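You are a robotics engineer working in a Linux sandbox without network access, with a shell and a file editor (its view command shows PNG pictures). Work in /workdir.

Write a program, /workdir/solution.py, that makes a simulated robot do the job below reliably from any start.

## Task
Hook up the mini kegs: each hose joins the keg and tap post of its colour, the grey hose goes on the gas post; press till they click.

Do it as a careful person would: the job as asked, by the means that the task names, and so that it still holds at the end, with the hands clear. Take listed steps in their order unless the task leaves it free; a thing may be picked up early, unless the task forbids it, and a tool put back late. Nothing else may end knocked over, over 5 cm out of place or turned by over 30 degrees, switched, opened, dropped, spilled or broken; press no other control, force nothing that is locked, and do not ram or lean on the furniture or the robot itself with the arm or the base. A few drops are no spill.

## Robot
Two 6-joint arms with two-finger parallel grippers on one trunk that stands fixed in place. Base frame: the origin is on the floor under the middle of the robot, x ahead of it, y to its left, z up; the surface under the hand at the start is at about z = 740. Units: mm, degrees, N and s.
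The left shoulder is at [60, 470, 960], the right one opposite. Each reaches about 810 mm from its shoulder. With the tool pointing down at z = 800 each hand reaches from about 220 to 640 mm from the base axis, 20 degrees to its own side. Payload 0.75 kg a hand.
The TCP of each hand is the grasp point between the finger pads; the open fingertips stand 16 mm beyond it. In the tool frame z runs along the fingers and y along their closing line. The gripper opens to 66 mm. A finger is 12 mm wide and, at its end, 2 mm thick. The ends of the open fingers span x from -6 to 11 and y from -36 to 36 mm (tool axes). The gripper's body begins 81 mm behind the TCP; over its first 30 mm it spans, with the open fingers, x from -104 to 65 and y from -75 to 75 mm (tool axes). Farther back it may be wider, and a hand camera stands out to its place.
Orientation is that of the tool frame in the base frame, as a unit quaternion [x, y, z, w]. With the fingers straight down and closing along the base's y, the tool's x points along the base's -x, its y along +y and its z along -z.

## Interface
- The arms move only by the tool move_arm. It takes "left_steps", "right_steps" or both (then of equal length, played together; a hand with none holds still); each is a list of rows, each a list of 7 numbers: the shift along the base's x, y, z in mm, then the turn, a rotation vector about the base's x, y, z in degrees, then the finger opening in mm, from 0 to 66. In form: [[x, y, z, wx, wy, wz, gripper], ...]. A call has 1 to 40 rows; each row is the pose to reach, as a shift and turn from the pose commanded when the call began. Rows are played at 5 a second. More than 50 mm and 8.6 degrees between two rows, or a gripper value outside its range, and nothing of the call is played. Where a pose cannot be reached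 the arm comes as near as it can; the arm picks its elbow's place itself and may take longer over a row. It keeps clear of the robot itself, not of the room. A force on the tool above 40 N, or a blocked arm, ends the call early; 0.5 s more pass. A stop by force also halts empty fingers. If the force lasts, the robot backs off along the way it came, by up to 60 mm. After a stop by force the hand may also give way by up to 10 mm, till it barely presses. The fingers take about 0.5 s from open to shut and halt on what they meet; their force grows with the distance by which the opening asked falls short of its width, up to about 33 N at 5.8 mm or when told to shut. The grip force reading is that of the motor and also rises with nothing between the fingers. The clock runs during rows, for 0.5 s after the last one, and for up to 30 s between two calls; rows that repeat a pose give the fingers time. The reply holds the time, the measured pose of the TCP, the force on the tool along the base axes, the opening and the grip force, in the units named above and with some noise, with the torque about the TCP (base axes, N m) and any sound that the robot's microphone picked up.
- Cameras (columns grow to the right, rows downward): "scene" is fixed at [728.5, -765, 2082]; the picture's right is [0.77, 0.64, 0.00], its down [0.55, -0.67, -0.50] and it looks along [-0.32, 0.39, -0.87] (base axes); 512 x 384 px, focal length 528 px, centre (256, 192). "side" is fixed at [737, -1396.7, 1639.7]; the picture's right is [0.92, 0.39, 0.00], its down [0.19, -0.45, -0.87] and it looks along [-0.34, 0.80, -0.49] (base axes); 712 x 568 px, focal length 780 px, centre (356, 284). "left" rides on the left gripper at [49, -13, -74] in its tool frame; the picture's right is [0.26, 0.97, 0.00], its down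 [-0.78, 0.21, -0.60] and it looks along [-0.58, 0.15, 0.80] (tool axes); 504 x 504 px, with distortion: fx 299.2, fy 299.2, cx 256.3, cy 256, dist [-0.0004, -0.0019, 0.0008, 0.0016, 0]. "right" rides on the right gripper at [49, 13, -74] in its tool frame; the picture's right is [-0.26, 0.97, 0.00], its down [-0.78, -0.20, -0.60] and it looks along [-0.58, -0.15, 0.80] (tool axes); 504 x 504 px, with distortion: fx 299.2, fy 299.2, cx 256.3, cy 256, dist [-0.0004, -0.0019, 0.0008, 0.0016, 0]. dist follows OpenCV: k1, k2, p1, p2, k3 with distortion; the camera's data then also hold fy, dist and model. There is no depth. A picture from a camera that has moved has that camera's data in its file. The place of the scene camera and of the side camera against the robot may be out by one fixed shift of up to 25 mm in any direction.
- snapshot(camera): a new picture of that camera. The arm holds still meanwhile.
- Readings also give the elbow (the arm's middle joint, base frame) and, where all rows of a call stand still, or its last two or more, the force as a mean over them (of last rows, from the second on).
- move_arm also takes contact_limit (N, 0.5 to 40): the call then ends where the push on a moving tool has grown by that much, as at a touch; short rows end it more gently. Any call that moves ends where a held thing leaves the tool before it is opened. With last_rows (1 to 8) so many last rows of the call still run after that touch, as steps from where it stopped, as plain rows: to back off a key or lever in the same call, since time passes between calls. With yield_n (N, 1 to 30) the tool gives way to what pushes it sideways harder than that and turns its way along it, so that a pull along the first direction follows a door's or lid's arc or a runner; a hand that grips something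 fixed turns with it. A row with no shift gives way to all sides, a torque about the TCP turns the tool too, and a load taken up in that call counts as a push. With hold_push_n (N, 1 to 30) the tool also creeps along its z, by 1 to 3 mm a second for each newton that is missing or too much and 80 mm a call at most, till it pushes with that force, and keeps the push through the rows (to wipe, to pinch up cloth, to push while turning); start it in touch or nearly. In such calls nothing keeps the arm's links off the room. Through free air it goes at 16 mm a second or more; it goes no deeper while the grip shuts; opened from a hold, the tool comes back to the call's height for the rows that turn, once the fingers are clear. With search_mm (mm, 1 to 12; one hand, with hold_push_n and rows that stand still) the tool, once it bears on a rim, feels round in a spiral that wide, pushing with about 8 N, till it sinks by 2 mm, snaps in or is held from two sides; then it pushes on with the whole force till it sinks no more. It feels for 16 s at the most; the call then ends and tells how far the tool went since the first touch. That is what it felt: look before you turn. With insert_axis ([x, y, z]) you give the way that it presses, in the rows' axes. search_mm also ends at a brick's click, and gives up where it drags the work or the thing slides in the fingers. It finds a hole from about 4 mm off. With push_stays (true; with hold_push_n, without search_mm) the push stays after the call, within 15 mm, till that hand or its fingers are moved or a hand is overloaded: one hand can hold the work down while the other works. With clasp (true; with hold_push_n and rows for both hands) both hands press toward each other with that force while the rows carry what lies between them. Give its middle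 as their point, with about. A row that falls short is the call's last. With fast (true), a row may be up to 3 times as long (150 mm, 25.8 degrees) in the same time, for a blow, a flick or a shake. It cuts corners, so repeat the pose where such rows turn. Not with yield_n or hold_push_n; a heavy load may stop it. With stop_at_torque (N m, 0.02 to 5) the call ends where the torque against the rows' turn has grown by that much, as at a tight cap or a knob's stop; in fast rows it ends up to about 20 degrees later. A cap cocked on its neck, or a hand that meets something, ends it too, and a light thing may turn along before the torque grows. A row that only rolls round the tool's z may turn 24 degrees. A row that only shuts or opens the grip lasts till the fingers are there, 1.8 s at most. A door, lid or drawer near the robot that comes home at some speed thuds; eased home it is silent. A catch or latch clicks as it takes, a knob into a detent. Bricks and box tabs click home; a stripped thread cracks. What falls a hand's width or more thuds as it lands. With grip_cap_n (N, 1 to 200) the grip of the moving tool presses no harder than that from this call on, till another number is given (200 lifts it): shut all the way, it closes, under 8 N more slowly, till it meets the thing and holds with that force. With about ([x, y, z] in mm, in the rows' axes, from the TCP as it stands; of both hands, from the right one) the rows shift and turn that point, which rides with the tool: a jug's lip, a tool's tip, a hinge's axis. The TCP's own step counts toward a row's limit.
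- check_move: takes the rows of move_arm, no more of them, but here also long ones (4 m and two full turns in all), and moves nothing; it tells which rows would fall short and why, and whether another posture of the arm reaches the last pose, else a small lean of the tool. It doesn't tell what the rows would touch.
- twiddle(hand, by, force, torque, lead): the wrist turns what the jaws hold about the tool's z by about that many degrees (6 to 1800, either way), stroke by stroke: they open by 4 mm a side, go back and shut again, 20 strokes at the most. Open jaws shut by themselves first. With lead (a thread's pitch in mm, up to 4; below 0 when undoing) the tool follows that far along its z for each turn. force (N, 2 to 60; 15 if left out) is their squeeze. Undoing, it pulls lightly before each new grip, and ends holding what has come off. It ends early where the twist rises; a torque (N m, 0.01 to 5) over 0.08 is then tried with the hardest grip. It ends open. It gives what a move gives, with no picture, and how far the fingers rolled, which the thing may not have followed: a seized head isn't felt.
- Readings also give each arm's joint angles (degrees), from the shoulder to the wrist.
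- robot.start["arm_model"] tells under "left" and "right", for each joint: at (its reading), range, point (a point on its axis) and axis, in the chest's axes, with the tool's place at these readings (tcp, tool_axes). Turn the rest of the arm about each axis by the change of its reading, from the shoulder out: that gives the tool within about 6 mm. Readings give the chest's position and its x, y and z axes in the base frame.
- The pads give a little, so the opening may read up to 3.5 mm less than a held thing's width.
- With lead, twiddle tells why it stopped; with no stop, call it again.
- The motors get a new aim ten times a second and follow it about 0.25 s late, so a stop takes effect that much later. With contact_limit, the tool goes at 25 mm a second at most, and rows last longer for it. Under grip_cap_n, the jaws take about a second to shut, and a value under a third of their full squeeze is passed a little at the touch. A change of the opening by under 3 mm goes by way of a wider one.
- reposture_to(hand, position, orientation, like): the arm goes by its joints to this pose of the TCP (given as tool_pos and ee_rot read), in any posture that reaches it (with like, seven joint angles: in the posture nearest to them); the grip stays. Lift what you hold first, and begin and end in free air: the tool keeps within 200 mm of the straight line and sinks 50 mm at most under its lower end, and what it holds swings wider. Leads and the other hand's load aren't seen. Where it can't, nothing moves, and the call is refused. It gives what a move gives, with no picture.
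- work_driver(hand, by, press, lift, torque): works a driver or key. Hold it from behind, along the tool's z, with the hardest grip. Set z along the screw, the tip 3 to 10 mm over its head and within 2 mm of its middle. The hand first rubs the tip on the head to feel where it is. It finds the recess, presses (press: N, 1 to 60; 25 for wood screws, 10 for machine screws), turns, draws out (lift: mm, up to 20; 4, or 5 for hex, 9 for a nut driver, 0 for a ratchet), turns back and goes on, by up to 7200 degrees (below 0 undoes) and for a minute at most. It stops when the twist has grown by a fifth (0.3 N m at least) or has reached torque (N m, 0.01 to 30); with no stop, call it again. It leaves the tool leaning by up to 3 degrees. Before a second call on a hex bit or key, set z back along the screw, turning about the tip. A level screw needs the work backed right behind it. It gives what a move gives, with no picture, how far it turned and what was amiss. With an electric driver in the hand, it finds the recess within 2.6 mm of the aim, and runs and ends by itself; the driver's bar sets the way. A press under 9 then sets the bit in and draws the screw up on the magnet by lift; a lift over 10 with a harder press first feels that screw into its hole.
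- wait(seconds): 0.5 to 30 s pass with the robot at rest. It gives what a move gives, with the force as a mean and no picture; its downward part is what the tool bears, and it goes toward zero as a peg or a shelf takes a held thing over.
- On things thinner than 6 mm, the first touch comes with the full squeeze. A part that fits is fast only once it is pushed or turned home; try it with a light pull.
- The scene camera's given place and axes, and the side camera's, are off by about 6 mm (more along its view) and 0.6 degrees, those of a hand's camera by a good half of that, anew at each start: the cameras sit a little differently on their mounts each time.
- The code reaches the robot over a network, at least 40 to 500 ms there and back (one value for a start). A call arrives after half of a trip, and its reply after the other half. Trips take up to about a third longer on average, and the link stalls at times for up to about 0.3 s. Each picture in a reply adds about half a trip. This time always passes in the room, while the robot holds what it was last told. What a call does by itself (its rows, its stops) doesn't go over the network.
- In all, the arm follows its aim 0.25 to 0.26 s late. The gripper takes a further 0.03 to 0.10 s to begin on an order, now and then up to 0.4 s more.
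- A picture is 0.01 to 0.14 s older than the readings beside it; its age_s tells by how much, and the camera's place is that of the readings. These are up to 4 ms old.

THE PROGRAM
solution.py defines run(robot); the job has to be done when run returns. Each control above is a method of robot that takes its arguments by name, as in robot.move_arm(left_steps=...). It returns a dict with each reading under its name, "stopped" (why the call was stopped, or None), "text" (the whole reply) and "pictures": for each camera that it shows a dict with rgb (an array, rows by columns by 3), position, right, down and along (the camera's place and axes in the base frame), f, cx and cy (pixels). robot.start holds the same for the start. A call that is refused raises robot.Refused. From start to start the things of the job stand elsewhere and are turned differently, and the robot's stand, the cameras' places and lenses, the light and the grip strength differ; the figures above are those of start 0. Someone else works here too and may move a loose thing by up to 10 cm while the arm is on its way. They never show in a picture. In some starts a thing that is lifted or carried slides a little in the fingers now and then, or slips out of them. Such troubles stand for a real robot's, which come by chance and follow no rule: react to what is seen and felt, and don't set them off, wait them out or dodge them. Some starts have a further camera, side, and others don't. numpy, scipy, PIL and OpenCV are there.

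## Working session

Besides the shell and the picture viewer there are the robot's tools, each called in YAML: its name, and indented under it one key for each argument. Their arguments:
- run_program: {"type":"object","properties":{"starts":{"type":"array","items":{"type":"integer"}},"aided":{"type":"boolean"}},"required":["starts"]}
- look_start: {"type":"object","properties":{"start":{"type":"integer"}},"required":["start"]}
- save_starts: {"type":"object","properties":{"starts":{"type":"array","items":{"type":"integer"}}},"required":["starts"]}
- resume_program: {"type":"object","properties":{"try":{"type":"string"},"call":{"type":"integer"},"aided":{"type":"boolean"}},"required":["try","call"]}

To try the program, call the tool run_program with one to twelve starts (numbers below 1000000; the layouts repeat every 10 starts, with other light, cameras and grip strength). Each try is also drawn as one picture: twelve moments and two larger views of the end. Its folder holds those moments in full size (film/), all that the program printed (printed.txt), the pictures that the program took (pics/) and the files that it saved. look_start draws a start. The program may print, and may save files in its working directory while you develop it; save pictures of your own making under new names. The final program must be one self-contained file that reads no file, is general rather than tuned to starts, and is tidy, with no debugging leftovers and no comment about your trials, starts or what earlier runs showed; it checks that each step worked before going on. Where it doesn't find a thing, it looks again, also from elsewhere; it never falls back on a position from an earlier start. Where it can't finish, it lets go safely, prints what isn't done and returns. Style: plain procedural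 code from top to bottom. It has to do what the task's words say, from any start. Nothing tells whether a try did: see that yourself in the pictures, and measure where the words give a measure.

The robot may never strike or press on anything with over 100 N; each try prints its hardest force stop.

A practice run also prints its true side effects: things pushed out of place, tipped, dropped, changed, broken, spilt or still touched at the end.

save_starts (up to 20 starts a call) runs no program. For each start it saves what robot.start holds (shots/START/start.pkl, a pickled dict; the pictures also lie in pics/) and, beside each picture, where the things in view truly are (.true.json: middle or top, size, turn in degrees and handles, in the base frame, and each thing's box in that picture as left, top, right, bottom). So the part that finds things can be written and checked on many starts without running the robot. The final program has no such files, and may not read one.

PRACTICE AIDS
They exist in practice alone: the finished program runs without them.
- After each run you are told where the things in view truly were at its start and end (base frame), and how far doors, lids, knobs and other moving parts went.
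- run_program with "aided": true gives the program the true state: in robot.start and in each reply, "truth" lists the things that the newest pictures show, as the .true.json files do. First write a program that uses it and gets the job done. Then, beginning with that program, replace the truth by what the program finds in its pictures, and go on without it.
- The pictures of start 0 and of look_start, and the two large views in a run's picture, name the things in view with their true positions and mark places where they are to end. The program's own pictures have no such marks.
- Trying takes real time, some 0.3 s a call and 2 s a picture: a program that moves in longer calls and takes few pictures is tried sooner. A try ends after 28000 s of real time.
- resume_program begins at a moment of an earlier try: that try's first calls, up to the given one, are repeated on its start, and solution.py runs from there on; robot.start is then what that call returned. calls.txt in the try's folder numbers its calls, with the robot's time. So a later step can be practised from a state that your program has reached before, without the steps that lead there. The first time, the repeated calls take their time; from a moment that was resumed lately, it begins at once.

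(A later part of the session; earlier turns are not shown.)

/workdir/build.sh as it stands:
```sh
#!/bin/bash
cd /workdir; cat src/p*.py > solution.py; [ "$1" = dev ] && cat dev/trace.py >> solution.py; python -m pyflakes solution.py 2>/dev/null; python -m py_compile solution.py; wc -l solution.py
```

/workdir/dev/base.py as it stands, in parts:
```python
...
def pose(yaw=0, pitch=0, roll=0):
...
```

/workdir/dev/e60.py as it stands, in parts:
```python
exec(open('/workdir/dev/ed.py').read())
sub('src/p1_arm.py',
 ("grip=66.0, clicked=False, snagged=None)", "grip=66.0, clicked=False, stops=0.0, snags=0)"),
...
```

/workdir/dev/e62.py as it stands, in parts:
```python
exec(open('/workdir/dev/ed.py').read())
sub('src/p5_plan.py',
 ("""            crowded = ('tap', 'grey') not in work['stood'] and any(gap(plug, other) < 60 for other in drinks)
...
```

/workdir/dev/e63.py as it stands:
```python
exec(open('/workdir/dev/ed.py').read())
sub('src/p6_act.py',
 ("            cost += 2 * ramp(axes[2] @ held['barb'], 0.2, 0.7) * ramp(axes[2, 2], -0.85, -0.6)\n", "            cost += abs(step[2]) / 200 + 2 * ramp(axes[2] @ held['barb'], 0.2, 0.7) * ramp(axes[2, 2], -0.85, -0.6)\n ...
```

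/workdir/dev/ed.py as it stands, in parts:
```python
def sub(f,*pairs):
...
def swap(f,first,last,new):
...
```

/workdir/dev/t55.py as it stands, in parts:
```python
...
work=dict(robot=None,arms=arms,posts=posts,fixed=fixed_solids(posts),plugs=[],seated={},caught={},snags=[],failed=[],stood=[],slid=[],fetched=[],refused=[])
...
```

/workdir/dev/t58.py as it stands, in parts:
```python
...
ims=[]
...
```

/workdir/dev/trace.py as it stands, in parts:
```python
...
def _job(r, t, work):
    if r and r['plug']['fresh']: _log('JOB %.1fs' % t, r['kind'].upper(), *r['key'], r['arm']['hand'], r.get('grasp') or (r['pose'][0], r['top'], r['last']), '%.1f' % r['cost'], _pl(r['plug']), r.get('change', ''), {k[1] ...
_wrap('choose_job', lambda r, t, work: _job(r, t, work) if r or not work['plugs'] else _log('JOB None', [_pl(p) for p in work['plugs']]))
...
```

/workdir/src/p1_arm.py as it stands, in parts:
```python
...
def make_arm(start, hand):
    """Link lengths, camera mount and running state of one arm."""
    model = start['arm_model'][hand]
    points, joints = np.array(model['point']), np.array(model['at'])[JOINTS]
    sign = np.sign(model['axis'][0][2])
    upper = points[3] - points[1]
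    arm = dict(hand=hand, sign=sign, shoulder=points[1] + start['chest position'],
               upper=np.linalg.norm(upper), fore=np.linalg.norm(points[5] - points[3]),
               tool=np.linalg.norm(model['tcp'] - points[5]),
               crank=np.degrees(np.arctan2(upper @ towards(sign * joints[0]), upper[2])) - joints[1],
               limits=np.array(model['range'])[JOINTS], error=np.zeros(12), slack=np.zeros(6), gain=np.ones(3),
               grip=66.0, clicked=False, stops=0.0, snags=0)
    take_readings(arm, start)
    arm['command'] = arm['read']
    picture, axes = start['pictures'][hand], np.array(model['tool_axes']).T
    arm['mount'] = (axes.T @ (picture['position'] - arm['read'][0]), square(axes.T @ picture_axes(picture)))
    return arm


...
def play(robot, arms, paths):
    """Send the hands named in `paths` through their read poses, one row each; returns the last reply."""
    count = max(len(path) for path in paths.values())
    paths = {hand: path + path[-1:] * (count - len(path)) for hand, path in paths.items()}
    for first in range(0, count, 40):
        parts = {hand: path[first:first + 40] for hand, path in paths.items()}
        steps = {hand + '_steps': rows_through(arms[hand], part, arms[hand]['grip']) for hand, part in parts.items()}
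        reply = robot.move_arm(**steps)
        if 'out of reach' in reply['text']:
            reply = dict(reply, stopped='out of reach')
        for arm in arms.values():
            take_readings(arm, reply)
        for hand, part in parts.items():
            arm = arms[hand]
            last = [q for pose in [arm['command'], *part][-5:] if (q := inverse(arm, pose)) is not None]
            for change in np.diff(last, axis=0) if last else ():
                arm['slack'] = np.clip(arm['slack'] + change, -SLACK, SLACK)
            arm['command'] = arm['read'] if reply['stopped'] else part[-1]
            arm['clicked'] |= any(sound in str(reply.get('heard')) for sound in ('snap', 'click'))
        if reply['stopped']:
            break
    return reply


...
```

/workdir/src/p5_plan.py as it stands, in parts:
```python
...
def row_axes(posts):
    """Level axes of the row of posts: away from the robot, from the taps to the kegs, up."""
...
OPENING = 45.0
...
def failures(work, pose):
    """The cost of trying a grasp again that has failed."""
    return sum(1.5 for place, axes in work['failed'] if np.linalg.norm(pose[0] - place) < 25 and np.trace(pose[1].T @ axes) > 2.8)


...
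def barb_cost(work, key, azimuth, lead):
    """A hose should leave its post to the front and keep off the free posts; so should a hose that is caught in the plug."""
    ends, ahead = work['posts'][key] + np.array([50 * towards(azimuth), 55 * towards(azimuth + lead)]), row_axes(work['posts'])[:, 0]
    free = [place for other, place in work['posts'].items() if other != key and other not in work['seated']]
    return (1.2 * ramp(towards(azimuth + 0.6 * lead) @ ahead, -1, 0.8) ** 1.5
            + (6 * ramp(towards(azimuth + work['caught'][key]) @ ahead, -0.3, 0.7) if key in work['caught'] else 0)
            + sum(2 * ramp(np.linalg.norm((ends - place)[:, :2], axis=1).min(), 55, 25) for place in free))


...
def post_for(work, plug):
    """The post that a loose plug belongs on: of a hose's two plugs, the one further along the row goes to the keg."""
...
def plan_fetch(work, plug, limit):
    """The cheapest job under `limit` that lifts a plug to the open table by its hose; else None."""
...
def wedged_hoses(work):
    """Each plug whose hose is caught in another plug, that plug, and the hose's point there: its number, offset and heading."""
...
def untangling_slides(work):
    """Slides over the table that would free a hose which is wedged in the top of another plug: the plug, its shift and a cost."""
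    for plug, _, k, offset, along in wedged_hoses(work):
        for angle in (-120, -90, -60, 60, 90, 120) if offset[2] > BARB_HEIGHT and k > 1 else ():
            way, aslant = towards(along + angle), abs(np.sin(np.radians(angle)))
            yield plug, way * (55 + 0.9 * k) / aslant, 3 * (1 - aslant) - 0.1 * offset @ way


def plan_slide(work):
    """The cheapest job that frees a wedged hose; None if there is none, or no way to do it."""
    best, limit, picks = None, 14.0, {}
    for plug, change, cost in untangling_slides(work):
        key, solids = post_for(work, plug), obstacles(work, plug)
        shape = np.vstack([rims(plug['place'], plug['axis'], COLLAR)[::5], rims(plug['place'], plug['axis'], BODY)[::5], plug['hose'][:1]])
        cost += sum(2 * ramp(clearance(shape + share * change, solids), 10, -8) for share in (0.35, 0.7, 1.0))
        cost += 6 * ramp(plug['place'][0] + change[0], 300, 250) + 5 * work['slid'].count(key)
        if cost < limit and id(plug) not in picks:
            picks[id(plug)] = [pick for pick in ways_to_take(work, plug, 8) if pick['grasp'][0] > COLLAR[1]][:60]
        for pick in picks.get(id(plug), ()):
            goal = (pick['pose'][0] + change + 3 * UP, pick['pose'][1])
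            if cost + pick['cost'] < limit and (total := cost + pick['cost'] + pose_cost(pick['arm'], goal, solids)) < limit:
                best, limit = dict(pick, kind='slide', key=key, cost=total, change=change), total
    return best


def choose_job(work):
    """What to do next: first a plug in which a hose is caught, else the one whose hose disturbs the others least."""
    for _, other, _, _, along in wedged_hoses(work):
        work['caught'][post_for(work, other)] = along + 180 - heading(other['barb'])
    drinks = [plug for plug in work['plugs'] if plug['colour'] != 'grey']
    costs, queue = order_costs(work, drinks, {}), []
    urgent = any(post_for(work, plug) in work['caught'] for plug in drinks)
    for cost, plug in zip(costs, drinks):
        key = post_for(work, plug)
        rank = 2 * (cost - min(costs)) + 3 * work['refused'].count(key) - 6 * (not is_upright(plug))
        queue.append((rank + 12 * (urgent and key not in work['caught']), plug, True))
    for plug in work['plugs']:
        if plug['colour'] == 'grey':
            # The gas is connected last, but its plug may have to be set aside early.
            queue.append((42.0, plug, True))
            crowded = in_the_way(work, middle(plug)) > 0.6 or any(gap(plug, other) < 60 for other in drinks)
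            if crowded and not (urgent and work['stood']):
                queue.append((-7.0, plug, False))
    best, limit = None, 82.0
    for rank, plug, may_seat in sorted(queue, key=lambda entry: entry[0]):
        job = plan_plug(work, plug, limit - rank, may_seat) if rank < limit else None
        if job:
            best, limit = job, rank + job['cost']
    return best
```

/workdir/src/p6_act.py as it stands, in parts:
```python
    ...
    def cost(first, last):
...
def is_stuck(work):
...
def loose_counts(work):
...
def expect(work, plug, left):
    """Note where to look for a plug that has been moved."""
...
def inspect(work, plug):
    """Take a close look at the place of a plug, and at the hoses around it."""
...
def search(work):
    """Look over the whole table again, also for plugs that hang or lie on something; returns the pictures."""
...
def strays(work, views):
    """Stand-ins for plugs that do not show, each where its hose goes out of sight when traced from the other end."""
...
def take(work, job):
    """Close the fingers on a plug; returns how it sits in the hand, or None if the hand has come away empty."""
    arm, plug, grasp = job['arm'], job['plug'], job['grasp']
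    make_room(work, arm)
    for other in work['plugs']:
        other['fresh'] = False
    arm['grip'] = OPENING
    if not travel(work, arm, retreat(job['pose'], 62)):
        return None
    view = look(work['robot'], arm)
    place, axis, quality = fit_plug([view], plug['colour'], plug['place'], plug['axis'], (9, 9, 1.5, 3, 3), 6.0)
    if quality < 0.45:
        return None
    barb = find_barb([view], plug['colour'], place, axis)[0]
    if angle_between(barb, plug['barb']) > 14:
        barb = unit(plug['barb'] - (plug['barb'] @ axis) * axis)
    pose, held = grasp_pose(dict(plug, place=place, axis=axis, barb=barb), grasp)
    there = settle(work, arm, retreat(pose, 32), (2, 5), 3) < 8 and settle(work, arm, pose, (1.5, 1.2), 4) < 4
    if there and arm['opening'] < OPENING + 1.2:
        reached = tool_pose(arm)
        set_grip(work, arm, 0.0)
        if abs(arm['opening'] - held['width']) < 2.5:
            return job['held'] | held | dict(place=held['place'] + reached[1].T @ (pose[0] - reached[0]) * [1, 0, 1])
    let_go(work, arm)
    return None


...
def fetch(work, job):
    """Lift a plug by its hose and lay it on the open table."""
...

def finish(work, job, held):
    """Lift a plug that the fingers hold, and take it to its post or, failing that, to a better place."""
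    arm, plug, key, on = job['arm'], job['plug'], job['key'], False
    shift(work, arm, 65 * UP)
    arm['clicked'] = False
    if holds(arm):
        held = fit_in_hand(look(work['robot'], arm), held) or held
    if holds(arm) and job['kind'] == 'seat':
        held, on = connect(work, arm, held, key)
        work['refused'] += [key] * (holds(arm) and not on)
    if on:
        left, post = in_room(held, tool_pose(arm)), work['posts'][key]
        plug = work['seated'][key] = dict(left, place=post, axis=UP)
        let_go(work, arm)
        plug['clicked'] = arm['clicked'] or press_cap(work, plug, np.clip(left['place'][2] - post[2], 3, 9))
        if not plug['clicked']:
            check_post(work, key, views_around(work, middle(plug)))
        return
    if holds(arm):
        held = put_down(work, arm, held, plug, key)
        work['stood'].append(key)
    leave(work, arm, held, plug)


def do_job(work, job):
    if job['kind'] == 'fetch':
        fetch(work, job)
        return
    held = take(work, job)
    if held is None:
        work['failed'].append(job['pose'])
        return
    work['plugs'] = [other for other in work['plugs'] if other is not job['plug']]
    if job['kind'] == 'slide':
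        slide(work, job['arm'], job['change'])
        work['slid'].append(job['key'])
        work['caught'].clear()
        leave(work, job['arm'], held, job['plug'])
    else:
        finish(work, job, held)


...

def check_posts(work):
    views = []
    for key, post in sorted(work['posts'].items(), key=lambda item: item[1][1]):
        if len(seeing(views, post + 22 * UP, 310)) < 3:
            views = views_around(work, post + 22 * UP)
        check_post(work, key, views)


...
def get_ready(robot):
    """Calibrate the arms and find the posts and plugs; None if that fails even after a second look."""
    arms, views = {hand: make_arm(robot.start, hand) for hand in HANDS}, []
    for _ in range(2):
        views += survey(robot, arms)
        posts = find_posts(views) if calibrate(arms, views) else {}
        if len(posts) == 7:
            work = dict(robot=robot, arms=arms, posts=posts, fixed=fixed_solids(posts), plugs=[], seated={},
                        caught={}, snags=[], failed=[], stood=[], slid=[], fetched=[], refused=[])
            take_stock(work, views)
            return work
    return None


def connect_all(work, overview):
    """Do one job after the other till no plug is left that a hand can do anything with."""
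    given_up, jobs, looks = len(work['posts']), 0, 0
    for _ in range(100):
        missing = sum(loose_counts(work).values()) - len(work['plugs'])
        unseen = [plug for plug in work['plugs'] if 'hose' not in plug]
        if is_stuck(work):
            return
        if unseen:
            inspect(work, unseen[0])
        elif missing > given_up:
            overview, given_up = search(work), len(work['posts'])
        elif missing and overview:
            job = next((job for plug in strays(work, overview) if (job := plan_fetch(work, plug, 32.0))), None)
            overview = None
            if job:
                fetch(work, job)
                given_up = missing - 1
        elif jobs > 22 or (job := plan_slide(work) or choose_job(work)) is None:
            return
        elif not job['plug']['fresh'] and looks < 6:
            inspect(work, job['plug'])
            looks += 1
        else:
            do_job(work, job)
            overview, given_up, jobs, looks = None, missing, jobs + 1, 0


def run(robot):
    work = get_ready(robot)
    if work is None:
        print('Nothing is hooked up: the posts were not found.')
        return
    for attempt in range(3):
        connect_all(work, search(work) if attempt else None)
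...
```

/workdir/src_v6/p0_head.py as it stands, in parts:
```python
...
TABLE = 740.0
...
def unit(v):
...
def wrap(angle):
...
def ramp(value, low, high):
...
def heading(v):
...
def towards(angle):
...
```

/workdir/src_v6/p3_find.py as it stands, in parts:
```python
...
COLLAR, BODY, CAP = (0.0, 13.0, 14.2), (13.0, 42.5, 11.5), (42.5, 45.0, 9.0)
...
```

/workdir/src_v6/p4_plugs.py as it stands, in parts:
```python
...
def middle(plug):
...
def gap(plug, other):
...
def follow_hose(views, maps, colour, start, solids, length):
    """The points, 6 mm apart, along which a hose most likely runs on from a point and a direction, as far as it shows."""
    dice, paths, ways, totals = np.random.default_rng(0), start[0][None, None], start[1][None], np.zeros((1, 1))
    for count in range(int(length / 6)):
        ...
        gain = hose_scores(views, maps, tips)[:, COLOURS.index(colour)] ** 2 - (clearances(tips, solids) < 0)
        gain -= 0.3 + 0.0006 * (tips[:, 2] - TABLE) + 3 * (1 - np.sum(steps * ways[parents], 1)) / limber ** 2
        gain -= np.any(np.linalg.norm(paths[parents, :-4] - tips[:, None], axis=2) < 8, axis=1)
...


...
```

View /workdir/v/a.png

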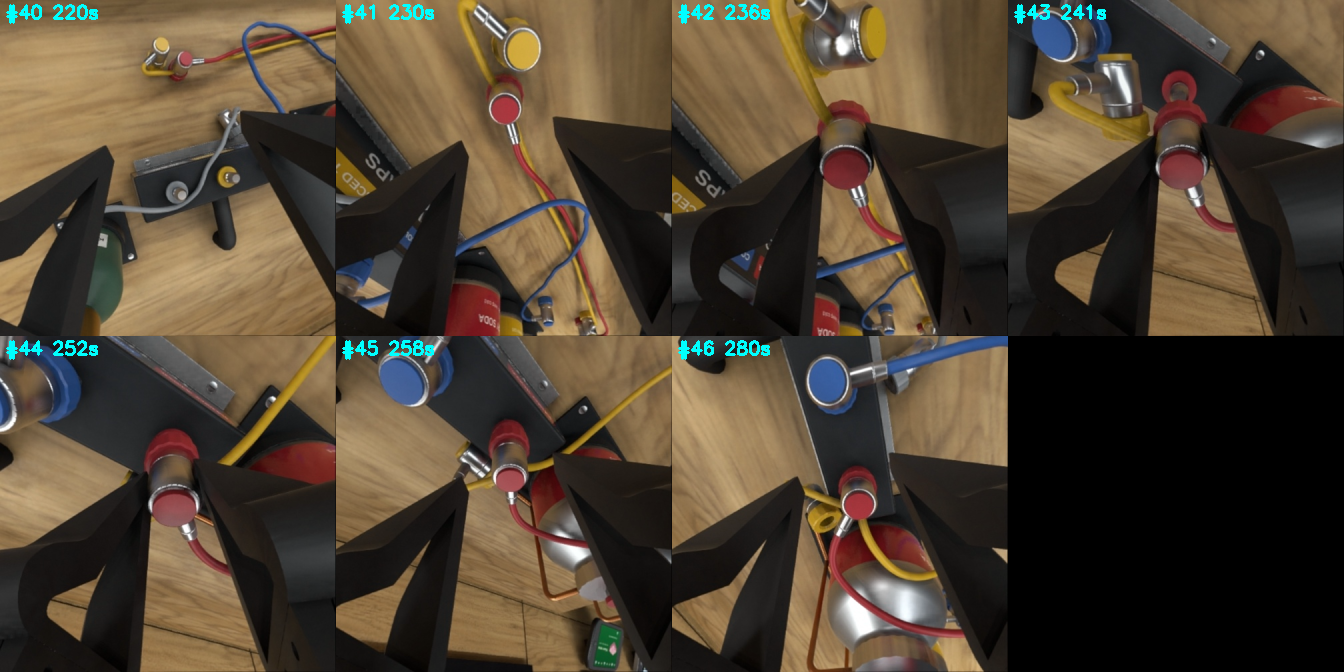

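```bash
cd /workdir && cat > dev/e64.py <<'E'
exec(open('/workdir/dev/ed.py').read())
sub('src/p1_arm.py',
 ("grip=66.0, clicked=False, stops", "grip=66.0, clicked=False, popped=False, stops"),
 ("for sound in ('snap', 'click'))\n", "for sound in ('snap', 'click'))\n            arm['popped'] |= 'pop' in str(reply.get('heard'))\n"))
sub('src/p4_plugs.py',
 ("gain -= 0.3 + 0.0006 * (tips[:, 2] - TABLE) + 3 *", "gain -= 0.3 + 0.0006 * (tips[:, 2] - TABLE) + (tips[:, 2] > TABLE + 245) + 3 *"))
sub('src/p5_plan.py',
 ('''    """The cost of trying a grasp again that has failed."""
    return sum(1.5 for place, axes in work['failed'] if np.linalg.norm(pose[0] - place) < 25 and np.trace(pose[1].T @ axes) > 2.8)
''', '''    """The cost of trying a grasp where one has failed, all the more in the same way."""
    return sum(2.0 + 2 * (np.trace(pose[1].T @ axes) > 2.8) for place, axes in work['failed'] if np.linalg.norm(pose[0] - place) < 25)
'''),
 ("so should a hose that is caught in the plug.", "a plug that it tows should hang in front."),
 ("(6 * ramp(towards(azimuth + work['caught'][key]) @ ahead, -0.3, 0.7) if key in work['caught'] else 0)",
  "(7 * ramp(towards(azimuth + work['towed'][key][1]) @ ahead, -0.85, 0.3) if key in work['towed'] else 0)"),
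 ('''    for _, other, _, _, along in wedged_hoses(work):
        work['caught'][post_for(work, other)] = along + 180 - heading(other['barb'])
''', '''    for plug, other, _, _, along in wedged_hoses(work):
        way = heading(middle(plug) - middle(other)) if gap(plug, other) < 90 else along + 180
        work['towed'][post_for(work, other)] = (post_for(work, plug), way - heading(other['barb']))
    first = {towed if key in work['seated'] else key for key, (towed, _) in work['towed'].items()}
'''),
 ("urgent = any(post_for(work, plug) in work['caught'] for plug in drinks)", "urgent = any(post_for(work, plug) in first for plug in drinks)"),
 ("key not in work['caught'])", "key not in first)"),
 ('''    """What to do next: first a plug in which a hose is caught, else the one whose hose disturbs the others least."""''',
  '''    """What to do next: first a plug that tows another by its hose, then that one, else the one whose hose disturbs least."""'''),
 ("yield plug, way * (55 + 0.9 * k) / aslant,", "yield plug, other, way * (55 + 0.9 * k) / aslant,"),
 ("for plug, _, k, offset, along in wedged_hoses(work):", "for plug, other, k, offset, along in wedged_hoses(work):"),
 ("for plug, change, cost in untangling_slides(work):", "for plug, other, change, cost in untangling_slides(work):"),
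 ("wedged in the top of another plug: the plug, its shift and a cost.", "wedged in the top of another plug: both plugs, a shift and a cost."),
 ("cost=total, change=change), total", "cost=total, change=change, frees=post_for(work, other)), total"))
sub('src/p6_act.py',
 ("        work['caught'].clear()\n", "        work['towed'].pop(job['frees'], None)\n"),
 ("caught={}", "towed={}"),
 ("arm['opening'] < OPENING + 1.2", "arm['opening'] < OPENING + 3"),
 ('''    work['plugs'] = [other for other in work['plugs'] if other is not job['plug']]
    if job['kind'] == 'slide':
''', '''    towed = [other for other in work['plugs'] if post_for(work, other) == work['towed'].get(job['key'], [None])[0]]
    work['plugs'] = [other for other in work['plugs'] if other is not job['plug']]
    if job['kind'] == 'slide':
'''),
 ('''        finish(work, job, held)

''', '''        finish(work, job, held)
    for plug in towed if job['key'] in work['seated'] else ():
        expect(work, plug, dict(plug, place=work['posts'][job['key']] - row_axes(work['posts']) @ [50, 0, 30]))

'''),
 ('''def check_posts(work):
    views = []
    for key, post in sorted(work['posts'].items(), key=lambda item: item[1][1]):
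''', '''def check_posts(work, keys):
    views = []
    for arm in work['arms'].values():
        arm['popped'] = False
    for key in sorted(keys, key=lambda key: work['posts'][key][1]):
        post = work['posts'][key]
'''),
 ("        check_posts(work)\n", "        check_posts(work, work['posts'])\n"))
swap('src/p6_act.py', 'def connect_all', 'def run', '''def connect_all(work, overview):
    """Do one job after the other till no plug is left that a hand can do anything with."""
    given_up, jobs, looks, stalled = len(work['posts']), 0, 0, False
    for _ in range(100):
        missing = sum(loose_counts(work).values()) - len(work['plugs'])
        unseen = [plug for plug in work['plugs'] if 'hose' not in plug]
        if is_stuck(work) or jobs > 22:
            return
        if any(arm['popped'] for arm in work['arms'].values()):
            check_posts(work, work['seated'])
        elif unseen:
            inspect(work, unseen[0])
        elif missing > given_up:
            overview, given_up = search(work), len(work['posts'])
        elif missing and overview:
            job = next((job for plug in strays(work, overview) if (job := plan_fetch(work, plug, 32.0))), None)
            overview = None
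            if job:
                fetch(work, job)
                given_up = missing - 1
        elif (job := plan_slide(work) or choose_job(work)) is None:
            if stalled or not work['plugs']:
                return
            # No hand gets at the plugs that are left: treat them as strays, which are drawn out by their hoses.
            overview, given_up, stalled, work['plugs'] = search(work), len(work['posts']), True, []
        elif not job['plug']['fresh'] and looks < 6:
            inspect(work, job['plug'])
            looks += 1
        else:
            do_job(work, job)
            overview, given_up, jobs, looks, stalled = None, missing, jobs + 1, 0, False


''')
sub('dev/trace.py', ("{k[1]: int(wrap(v)) for k, v in work['caught'].items()}", "{k[1]: int(wrap(v[1])) for k, v in work['towed'].items() if k not in work['seated']}"))
sub('dev/t55.py', ("caught={}", "towed={}"), ("work['caught']", "work['towed']"))
E
python dev/e64.py && ./build.sh dev && python dev/t55.py | cut -c1-200
```

```text
2048 solution.py
[('yellow', 'red', np.int64(14), array([ 2.9,  2.1, 22.2]), np.float64(97.213644004359)), ('grey', 'blue', np.int64(0), array([-3.2, -5.6, 39.5]), np.float64(-62.95843989949113))]
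stand ('tap', 'grey') 5.278319683690582 (26, 0, 30, 0) {('tap', 'red'): (('tap', 'yellow'), np.float64(-186.589890726964)), ('tap', 'blue'): (('tap', 'grey'), np.float64(86.78560763965498))} 2.6310932
seat ('tap', 'blue') 4.3515309184011155 (27, -20, 225, 12) {('tap', 'red'): (('tap', 'yellow'), np.float64(-186.589890726964)), ('tap', 'blue'): (('tap', 'grey'), np.float64(86.78560763965498))} 1.958
az 135.0
[array([ 410.3, -236.9,  916.2]), array([ 490.1, -237.4,  916.1])] 0.21657466888427734
seat ('tap', 'red') 1.596600073853626 (26, 0, 0, 0) {('tap', 'red'): (('tap', 'yellow'), np.float64(-186.589890726964)), ('tap', 'blue'): (('tap', 'grey'), np.float64(86.78560763965498))} 2.1957595348
az 30.0
[array([ 406.2, -164.5,  918.6]), array([ 486.4, -165.1,  918.6])] 0.27806568145751953
```

```bash
cd /workdir && cat > dev/e65.py <<'E'
exec(open('/workdir/dev/ed.py').read())
sub('src/p5_plan.py',
 ("way = heading(middle(plug) - middle(other)) if gap(plug, other) < 90 else along + 180", "way = heading(0.5 * unit(middle(plug) - middle(other)) - towards(along))"),
 ("(7 * ramp(towards(azimuth + work['towed'][key][1]) @ ahead, -0.85, 0.3) if key in work['towed'] else 0)", "(abs(wrap(azimuth + work['towed'][key][1] - heading(-ahead))) / 18 if key in work['towed'] else 0)"))
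E
python dev/e65.py && ./build.sh dev && python dev/t55.py | cut -c1-200 | grep -v array
```

```text
2048 solution.py
stand ('tap', 'grey') 5.278319683690582 (26, 0, 30, 0) {('tap', 'red'): (('tap', 'yellow'), np.float64(-164.0510458134159)), ('tap', 'blue'): (('tap', 'grey'), np.float64(60.46858672847523))} 1.727321
seat ('tap', 'blue') 4.547787611263355 (27, -20, 225, 12) {('tap', 'red'): (('tap', 'yellow'), np.float64(-164.0510458134159)), ('tap', 'blue'): (('tap', 'grey'), np.float64(60.46858672847523))} 1.507
az 120.00000000000001
seat ('tap', 'red') 3.3035129082610193 (26, 0, 15, 0) {('tap', 'red'): (('tap', 'yellow'), np.float64(-164.0510458134159)), ('tap', 'blue'): (('tap', 'grey'), np.float64(60.46858672847523))} 1.8743257
az -15.000000000000014
```

run_program:
  starts: [200,210,220,159,161,162]
  aided: true

```text
start 200: the program crashed; ended at 2605 s after 1199 calls; force stops 2, the hardest at 40 N; side effects: none; picture: runs/051_start200/film.png
truly, at the start (base frame, mm): yellow hose middle [305.0, -104.0, 753.0]; yellow hose plug middle [301.0, 207.0, 763.0], turned -25.0 degrees; yellow hose plug middle [304.0, -352.0, 763.0], turned 31.0 degrees; red hose middle [299.0, 1.0, 757.0]; red hose plug middle [313.0, 250.0, 762.0], turned -124.0 degrees; red hose plug middle [320.0, -308.0, 763.0], turned 160.0 degrees; blue hose middle [407.0, -65.0, 752.0]; blue hose plug middle [379.0, 185.0, 762.0], turned 120.0 degrees; blue hose plug middle [377.0, -372.0, 764.0], turned 159.0 degrees; grey gas hose middle [432.0, -476.0, 806.0]; grey hose plug middle [347.0, -365.0, 766.0], turned 57.0 degrees
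truly, at the end (base frame, mm): yellow hose middle [385.0, -82.0, 818.0]; yellow hose plug middle [480.0, 92.0, 941.0], turned -117.0 degrees; yellow hose plug middle [394.0, -194.0, 759.0], turned -133.0 degrees; red hose middle [393.0, -23.0, 882.0]; red hose plug middle [280.0, 26.0, 753.0], turned -152.0 degrees; red hose plug middle [490.0, -168.0, 845.0], turned 115.0 degrees; blue hose middle [377.0, -16.0, 832.0]; blue hose plug middle [484.0, 215.0, 941.0], turned -11.0 degrees; blue hose plug middle [334.0, -179.0, 757.0], turned -133.0 degrees; grey gas hose middle [436.0, -523.0, 805.0]; grey hose plug middle [332.0, -491.0, 758.0], turned 115.0 degrees
Traceback (most recent call last):
  File "solution.py", line 2044, in run
    try: _run(_Proxy(robot))
         ~~~~^^^^^^^^^^^^^^^
  File "solution.py", line 1950, in run
    connect_all(work, search(work) if attempt else None)
    ~~~~~~~~~~~^^^^^^^^^^^^^^^^^^^^^^^^^^^^^^^^^^^^^^^^^
  File "solution.py", line 1940, in connect_all
    do_job(work, job)
    ~~~~~~^^^^^^^^^^^
  File "solution.py", line 1846, in do_job
    held = take(work, job)
  File "solution.py", line 1970, in outer
    t = _time.process_time(); r = inner(*a, **k); after(r, _time.process_time() - t, *a, **k); return r
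                                  ~~~~~^^^^^^^^^
  File "solution.py", line 1592, in take
    if not travel(work, arm, retreat(job['pose'], 62)):
           ~~~~~~^^^^^^^^^^^^^^^^^^^^^^^^^^^^^^^^^^^^^
  File "solution.py", line 1970, in outer
    t = _time.process_time(); r = inner(*a, **k); after(r, _time.process_time() - t, *a, **k); return r
                                  ~~~~~^^^^^^^^^
  File "solution.py", line 1401, in travel
    stopped = play(work['robot'], work['arms'], {arm['hand']: path[1:]})['stopped']
              ~~~~^^^^^^^^^^^^^^^^^^^^^^^^^^^^^^^^^^^^^^^^^^^^^^^^^^^^^^
  File "solution.py", line 1970, in outer
    t = _time.process_time(); r = inner(*a, **k); after(r, _time.process_time() - t, *a, **k); return r
                                                  ~~~~~^^^^^^^^^^^^^^^^^^^^^^^^^^^^^^^^^^^^^^
  File "solution.py", line 1974, in _play
    if r['clock'] > 2600: raise RuntimeError('dev clock cap')
                          ^^^^^^^^^^^^^^^^^^^^^^^^^^^^^^^^^^^
RuntimeError: dev clock cap

start 210: the program crashed; ended at 2604 s after 1412 calls; force stops 0; side effects: none; picture: runs/051_start210/film.png
truly, at the start (base frame, mm): yellow hose middle [305.0, -104.0, 753.0]; yellow hose plug middle [301.0, 207.0, 763.0], turned -25.0 degrees; yellow hose plug middle [304.0, -352.0, 763.0], turned 31.0 degrees; red hose middle [299.0, 1.0, 757.0]; red hose plug middle [313.0, 250.0, 762.0], turned -124.0 degrees; red hose plug middle [320.0, -308.0, 763.0], turned 160.0 degrees; blue hose middle [407.0, -65.0, 752.0]; blue hose plug middle [379.0, 185.0, 762.0], turned 120.0 degrees; blue hose plug middle [377.0, -372.0, 764.0], turned 159.0 degrees; grey gas hose middle [432.0, -476.0, 806.0]; grey hose plug middle [347.0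, -365.0, 766.0], turned 57.0 degrees
truly, at the end (base frame, mm): yellow hose middle [375.0, -96.0, 801.0]; yellow hose plug middle [482.0, -306.0, 845.0], turned -138.0 degrees; yellow hose plug middle [379.0, 85.0, 754.0], turned 160.0 degrees; red hose middle [369.0, -149.0, 813.0]; red hose plug middle [484.0, -175.0, 845.0], turned -11.0 degrees; red hose plug middle [336.0, 50.0, 763.0], turned 176.0 degrees; blue hose middle [403.0, 14.0, 835.0]; blue hose plug middle [483.0, 215.0, 941.0], turned -17.0 degrees; blue hose plug middle [481.0, -236.0, 845.0], turned -139.0 degrees; grey gas hose middle [466.0, -520.0, 805.0]; grey hose plug middle [354.0, -478.0, 765.0], turned 86.0 degrees
Traceback (most recent call last):
  File "solution.py", line 2044, in run
    try: _run(_Proxy(robot))
         ~~~~^^^^^^^^^^^^^^^
  File "solution.py", line 1950, in run
    connect_all(work, search(work) if attempt else None)
    ~~~~~~~~~~~^^^^^^^^^^^^^^^^^^^^^^^^^^^^^^^^^^^^^^^^^
  File "solution.py", line 1924, in connect_all
    overview, given_up = search(work), len(work['posts'])
                         ~~~~~~^^^^^^
  File "solution.py", line 1970, in outer
    t = _time.process_time(); r = inner(*a, **k); after(r, _time.process_time() - t, *a, **k); return r
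                                  ~~~~~^^^^^^^^^
  File "solution.py", line 1557, in search
    views = survey(work['robot'], work['arms'])
  File "solution.py", line 427, in survey
    play(robot, arms, {hand: by_joints(arm, [joints_for(arm, mirrored(arm, *spots[hand]))]) for hand, arm in arms.items()})
    ~~~~^^^^^^^^^^^^^^^^^^^^^^^^^^^^^^^^^^^^^^^^^^^^^^^^^^^^^^^^^^^^^^^^^^^^^^^^^^^^^^^^^^^^^^^^^^^^^^^^^^^^^^^^^^^^^^^^^^^
  File "solution.py", line 1970, in outer
    t = _time.process_time(); r = inner(*a, **k); after(r, _time.process_time() - t, *a, **k); return r
                                                  ~~~~~^^^^^^^^^^^^^^^^^^^^^^^^^^^^^^^^^^^^^^
  File "solution.py", line 1974, in _play
    if r['clock'] > 2600: raise RuntimeError('dev clock cap')
                          ^^^^^^^^^^^^^^^^^^^^^^^^^^^^^^^^^^^
RuntimeError: dev clock cap

start 220: the program ran to its end; ended at 1898 s after 901 calls; force stops 1, the hardest at 40 N; side effects: none; picture: runs/051_start220/film.png
truly, at the start (base frame, mm): yellow hose middle [305.0, -104.0, 753.0]; yellow hose plug middle [301.0, 207.0, 763.0], turned -25.0 degrees; yellow hose plug middle [304.0, -352.0, 763.0], turned 31.0 degrees; red hose middle [299.0, 1.0, 757.0]; red hose plug middle [313.0, 250.0, 762.0], turned -124.0 degrees; red hose plug middle [320.0, -308.0, 763.0], turned 160.0 degrees; blue hose middle [407.0, -65.0, 752.0]; blue hose plug middle [379.0, 185.0, 762.0], turned 120.0 degrees; blue hose plug middle [377.0, -372.0, 764.0], turned 159.0 degrees; grey gas hose middle [432.0, -476.0, 806.0]; grey hose plug middle [347.0, -365.0, 766.0], turned 57.0 degrees
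truly, at the end (base frame, mm): yellow hose middle [385.0, -43.0, 870.0]; yellow hose plug middle [480.0, 92.0, 941.0], turned -115.0 degrees; yellow hose plug middle [470.0, -207.0, 837.0], turned 74.0 degrees; red hose middle [485.0, -63.0, 836.0]; red hose plug middle [487.0, -43.0, 942.0], turned 27.0 degrees; red hose plug middle [489.0, -171.0, 846.0], turned 82.0 degrees; blue hose middle [395.0, 13.0, 845.0]; blue hose plug middle [482.0, 216.0, 941.0], turned -25.0 degrees; blue hose plug middle [481.0, -238.0, 845.0], turned -125.0 degrees; grey gas hose middle [441.0, -460.0, 828.0]; grey hose plug middle [481.0, -383.0, 845.0], turned -43.0 degrees
yellow tap: not hooked up

start 159: the program ran to its end; ended at 651 s after 351 calls; force stops 0; side effects: none; picture: runs/051_start159/film.png
truly, at the start (base frame, mm): yellow hose middle [275.0, 25.0, 749.0]; yellow hose plug middle [351.0, 308.0, 762.0], turned -33.0 degrees; yellow hose plug middle [349.0, -247.0, 762.0], turned -126.0 degrees; red hose middle [298.0, 136.0, 753.0]; red hose plug middle [277.0, 430.0, 762.0], turned 59.0 degrees; red hose plug middle [322.0, -131.0, 762.0], turned -78.0 degrees; blue hose middle [420.0, 116.0, 751.0]; blue hose plug middle [427.0, 287.0, 762.0], turned 153.0 degrees; blue hose plug middle [447.0, -148.0, 762.0], turned -154.0 degrees; grey gas hose middle [453.0, -341.0, 809.0]; grey hose plug middle [453.0, -266.0, 762.0], turned -112.0 degrees
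truly, at the end (base frame, mm): yellow hose middle [451.0, -25.0, 833.0]; yellow hose plug middle [535.0, 186.0, 941.0], turned 1.0 degrees; yellow hose plug middle [530.0, -209.0, 845.0], turned -105.0 degrees; red hose middle [452.0, 72.0, 828.0]; red hose plug middle [530.0, 62.0, 941.0], turned -106.0 degrees; red hose plug middle [531.0, -73.0, 845.0], turned -57.0 degrees; blue hose middle [456.0, 69.0, 848.0]; blue hose plug middle [535.0, 315.0, 941.0], turned 0.0 degrees; blue hose plug middle [530.0, -140.0, 845.0], turned -87.0 degrees; grey gas hose middle [483.0, -345.0, 832.0]; grey hose plug middle [530.0, -279.0, 844.0], turned -105.0 degrees
All plugs have clicked home.

start 161: the program ran to its end; ended at 717 s after 359 calls; force stops 0; side effects: none; picture: runs/051_start161/film.png
truly, at the start (base frame, mm): yellow hose middle [257.0, -33.0, 752.0]; yellow hose plug middle [304.0, 233.0, 762.0], turned -93.0 degrees; yellow hose plug middle [305.0, -327.0, 762.0], turned -129.0 degrees; red hose middle [385.0, 161.0, 750.0]; red hose plug middle [430.0, 357.0, 762.0], turned 163.0 degrees; red hose plug middle [362.0, -146.0, 762.0], turned -177.0 degrees; blue hose middle [394.0, 91.0, 755.0]; blue hose plug middle [354.0, 342.0, 762.0], turned 149.0 degrees; blue hose plug middle [445.0, -201.0, 762.0], turned -114.0 degrees; grey gas hose middle [477.0, -469.0, 800.0]; grey hose plug middle [332.0, -435.0, 762.0], turned 59.0 degrees
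truly, at the end (base frame, mm): yellow hose middle [438.0, -62.0, 845.0]; yellow hose plug middle [530.0, 141.0, 941.0], turned -106.0 degrees; yellow hose plug middle [530.0, -262.0, 845.0], turned -70.0 degrees; red hose middle [415.0, -26.0, 820.0]; red hose plug middle [531.0, 13.0, 941.0], turned -127.0 degrees; red hose plug middle [530.0, -120.0, 845.0], turned -91.0 degrees; blue hose middle [465.0, 46.0, 851.0]; blue hose plug middle [534.0, 266.0, 941.0], turned -12.0 degrees; blue hose plug middle [531.0, -192.0, 845.0], turned -66.0 degrees; grey gas hose middle [495.0, -429.0, 827.0]; grey hose plug middle [531.0, -333.0, 845.0], turned -46.0 degrees
All plugs have clicked home.

start 162: the program ran to its end; ended at 948 s after 435 calls; force stops 0; side effects: none; picture: runs/051_start162/film.png
truly, at the start (base frame, mm): yellow hose middle [310.0, -6.0, 756.0]; yellow hose plug middle [304.0, 281.0, 762.0], turned -74.0 degrees; yellow hose plug middle [314.0, -280.0, 762.0], turned 85.0 degrees; red hose middle [325.0, 227.0, 749.0]; red hose plug middle [321.0, 504.0, 762.0], turned 5.0 degrees; red hose plug middle [362.0, 161.0, 762.0], turned 19.0 degrees; blue hose middle [382.0, 20.0, 752.0]; blue hose plug middle [420.0, 282.0, 762.0], turned -83.0 degrees; blue hose plug middle [465.0, -248.0, 762.0], turned -111.0 degrees; grey gas hose middle [507.0, -373.0, 800.0]; grey hose plug middle [409.0, -282.0, 762.0], turned 84.0 degrees
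truly, at the end (base frame, mm): yellow hose middle [429.0, -9.0, 861.0]; yellow hose plug middle [530.0, 192.0, 942.0], turned -121.0 degrees; yellow hose plug middle [533.0, -206.0, 845.0], turned -154.0 degrees; red hose middle [509.0, 6.0, 851.0]; red hose plug middle [530.0, 63.0, 941.0], turned -121.0 degrees; red hose plug middle [535.0, -66.0, 845.0], turned -180.0 degrees; blue hose middle [457.0, 90.0, 852.0]; blue hose plug middle [530.0, 320.0, 941.0], turned -87.0 degrees; blue hose plug middle [530.0, -140.0, 845.0], turned -91.0 degrees; grey gas hose middle [487.0, -382.0, 834.0]; grey hose plug middle [533.0, -284.0, 845.0], turned -28.0 degrees
All plugs have clicked home.
```

```bash
cd /workdir; cat > dev/story.sh <<'E'
#!/bin/bash
grep -E "JOB|PRESS|CAP|LEFT|LOST|FETCHED|!|SEARCH|take FAILED|BACKED|SHED" /workdir/runs/$1*/dbg.txt | grep -v "JOB.*FETCH" | awk -v a=${2:-0} -v b=${3:-9999} '$1>=a && $1<=b' | sed -E 's/JOB [0-9.]+s //; s/(PRESS [a-zA-Z]+ b[-0-9]+|CAP [a-zA-Z]+ [0-9]+).*/\1/; s/\.[0-9]([] ])/\1/g; s/ +/ /g; s/(FETCHED.*) lean.*top [0-9]+ (\[[^]]*\]).*/\1 to \2/; s/[(),\x27]//g' | cut -c1-${4:-120}
E
chmod +x dev/story.sh; dev/story.sh 051_start210 0 1500; dev/story.sh 051_start220 0 1300
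```

```text
 112 STAND tap grey right 26 0 30 0 5 gre[ 336 -366 765] t11 b-37 m0.22 {red: -163 blue: 56}
 151 LEFT gre[ 348 -482 764] t0 b-2 m0.00
 176 SEAT tap blue right 27 15 15 0 2 blu[ 377 -382 761] t0 b76 m0.53 {red: -163 blue: 56}
 212 PRESS ok b135
 277 SEARCHED
 314 SEAT keg blue left 27 30 0 0 0 blu[376 184 763] t1 b43 m0.53 {red: -163}
 349 PRESS ok b-105
 421 FETCHED tap red right 15 hidden None at [ 335 -181 756] to [337 -88 802]
 468 FETCHED tap red right 14 hidden None at [ 349 -102. 814] to [ 330 -239 775]
 478 STAND tap red right 9 45 0 0 9 red[ 290 -266 760] t73 b98 m0.40 {red: -163}
 525 LEFT red[ 334 -130 764] t0 b-87 m0.00
 589 SEARCHED
 628 SEAT tap red right 26 0 210 -12 6 red[ 339 -130 767] t20 b-107 m0.55 {red: -163}
 676 PRESS ON b15
 723 CAP False 7
 790 CAP False 7
 790 SEAT tap red right 26 0 0 0 2 red[ 480 -175 852] t10 b16 m0.43 {red: -163}
 822 PRESS ON b-14
 873 CAP False 8
 907 CAP True 3
 967 SEARCHED
1049 FETCHED tap yellow right 10 hidden 0 at [361 -68 768] to [337 -87 781. ]
1107 SEARCHED
1188 FETCHED tap yellow right 15 hidden 0 at [303 -72 766] to [ 372 -108 818]
1200 SEAT tap yellow right 9 -45 195 0 7 yel[344 -78 756] t95 b-131 m0.60 
1238 PRESS ON b136
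1277 CAP True 5
1339 SEARCHED
1411 ! [right] None pop [ 444 -114 1084] 45.4
1411 FETCHED keg yellow right 12 hidden 0 at [ 506 -207 876] to [338 82 786]
 115 STAND tap grey right 26 0 30 0 5 gre[ 338 -365 764] t11 b-38 m0.25 {red: -161 blue: 51}
 154 LEFT gre[ 349 -461 764] t1 b1 m0.00
 163 SEAT tap blue right 26 0 345 0 1 blu[ 389 -439 760] t0 b78 m0.48 {red: -161 blue: 51}
 200 PRESS ON b135
 225 CAP True 3
 291 FETCHED tap red right 11 hidden None at [ 307 -244. 768. ] to [ 365 -174 781. ]
 305 SEAT tap red right 26 0 255 0 1 red[ 341 -247 765] t50 b23 m0.55 {red: -161}
 348 PRESS ON b-25
 401 CAP True 6
 465 SEARCHED
 552 FETCHED tap yellow right 11 hidden 0 at [308 -48 932] to [ 342 -134 791]
 600 SEARCHED
 623 SEAT tap yellow right 27 15 315 0 4 yel[ 454 -190 840] t12 b-69 m0.23 
 639 LOST yel[ 455 -194 762] t0 b-74 m0.00
 705 SEARCHED
 730 FETCHED tap yellow left 14 hidden 0 at [320 -60 830] to [ 348 -160 775]
 779 SEARCHED
 808 FETCHED tap yellow right 17 hidden 0 at [318 -58 867] to [ 342 -137 791]
 858 SEARCHED
 892 FETCHED tap yellow right 21 hidden 0 at [305 -43 961] to [ 336 -127 818]
 941 SEARCHED
 974 FETCHED tap yellow right 24 hidden 0 at [309 -46 906] to [ 346 -154 802]
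1024 SEARCHED
1058 FETCHED tap yellow left 28 hidden 0 at [324 -43 806] to [ 306 -117 775]
1108 SEARCHED
1142 FETCHED tap yellow right 31 hidden 0 at [320 -66 833] to [ 352 -152 781. ]
1192 SEARCHED
1223 SEAT keg blue left 27 15 15 0 0 blu[375 147 762] t1 b2 m0.52 
1264 PRESS ON b-120
1289 CAP True 4
```

```bash
cd /workdir && python dev/t58.py 051_start220 318 425 1 | cut -c1-170; grep -E "stock" runs/051*220/dbg.txt | awk '$1>400 && $1<720' | cut -c1-200
```

```text
46 318 [('yel', [313, -245, 757], 96), ('red', [349, -243, 765], 52), ('blu', [482, -237, 845], 0), ('gre', [361, -458, 765], 9)]
47 326 [('yel', [305, -258, 794], 91), ('red', [346, -243, 819], 52), ('blu', [482, -237, 845], 0), ('gre', [361, -458, 765], 9)]
48 331 [('yel', [458, -193, 885], 30), ('red', [488, -180, 896], 4), ('blu', [482, -237, 845], 0), ('gre', [361, -458, 765], 9)]
49 347 [('yel', [457, -190, 834], 8), ('red', [488, -172, 851], 3), ('blu', [481, -237, 845], 1), ('gre', [361, -458, 765], 9)]
50 354 [('yel', [459, -191, 834], 13), ('red', [487, -172, 852], 6), ('blu', [481, -237, 845], 1), ('gre', [361, -458, 765], 9)]
51 378 [('yel', [454, -185, 834], 18), ('red', [488, -172, 851], 3), ('blu', [481, -237, 845], 1), ('gre', [361, -458, 765], 9)]
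52 404 [('yel', [458, -191, 840], 13), ('red', [489, -171, 846], 3), ('blu', [481, -237, 845], 1), ('gre', [361, -458, 765], 9)]
53 407 [('yel', [458, -191, 840], 13), ('red', [489, -171, 846], 3), ('blu', [481, -237, 845], 1), ('gre', [361, -458, 765], 9)]
54 413 [('yel', [458, -191, 840], 13), ('red', [489, -171, 846], 3), ('blu', [481, -237, 845], 1), ('gre', [361, -458, 765], 9)]
56 425 [('yel', [458, -191, 840], 13), ('red', [489, -171, 846], 3), ('blu', [481, -237, 845], 1), ('gre', [361, -458, 765], 9)]
 413  stock 2.2s [52, 53, 54]  | all 4
 465  stock 5.7s [72, 73, 74] red[297 233 766] t39 b-164 m0.56; yel[276 195 758] t84 b-47 m0.60; yel[ 453 -190  840] t13 b-67 m0.29; blu[375 145 763] t0 b5 m0.62; gre[ 350 -459  763] t8 b-10 m0.34 | a
 488  stock 2.0s [75, 76, 77] red[298 233 767] t38 b-163 m0.65; yel[276 195 758] t84 b-46 m0.48 | all 5
 505  stock 3.4s [78, 79, 80]  | all 4
 524  stock 1.6s [81, 82, 83] yel[276 195 758] t85 b-47 m0.59; blu[375 145 763] t0 b5 m0.54 | all 4
 600  stock 5.7s [101, 102, 103] red[298 233 767] t39 b-165 m0.55; yel[276 195 758] t84 b-47 m0.60; yel[ 453 -190  841] t13 b-67 m0.29; blu[375 145 763] t0 b6 m0.62; gre[ 350 -459  763] t9 b-10 m0.33 
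 623  stock 3.3s [104, 105, 106] yel[ 454 -190  840] t12 b-69 m0.23 | all 5
 654  stock 1.5s [108, 109, 110]  | all 4
 705  stock 4.0s [128, 129, 130] red[298 233 766] t39 b-164 m0.57; yel[276 195 758] t83 b-47 m0.60; blu[375 146 764] t0 b2 m0.60; gre[ 350 -459  763] t9 b-11 m0.35 | all 4
```

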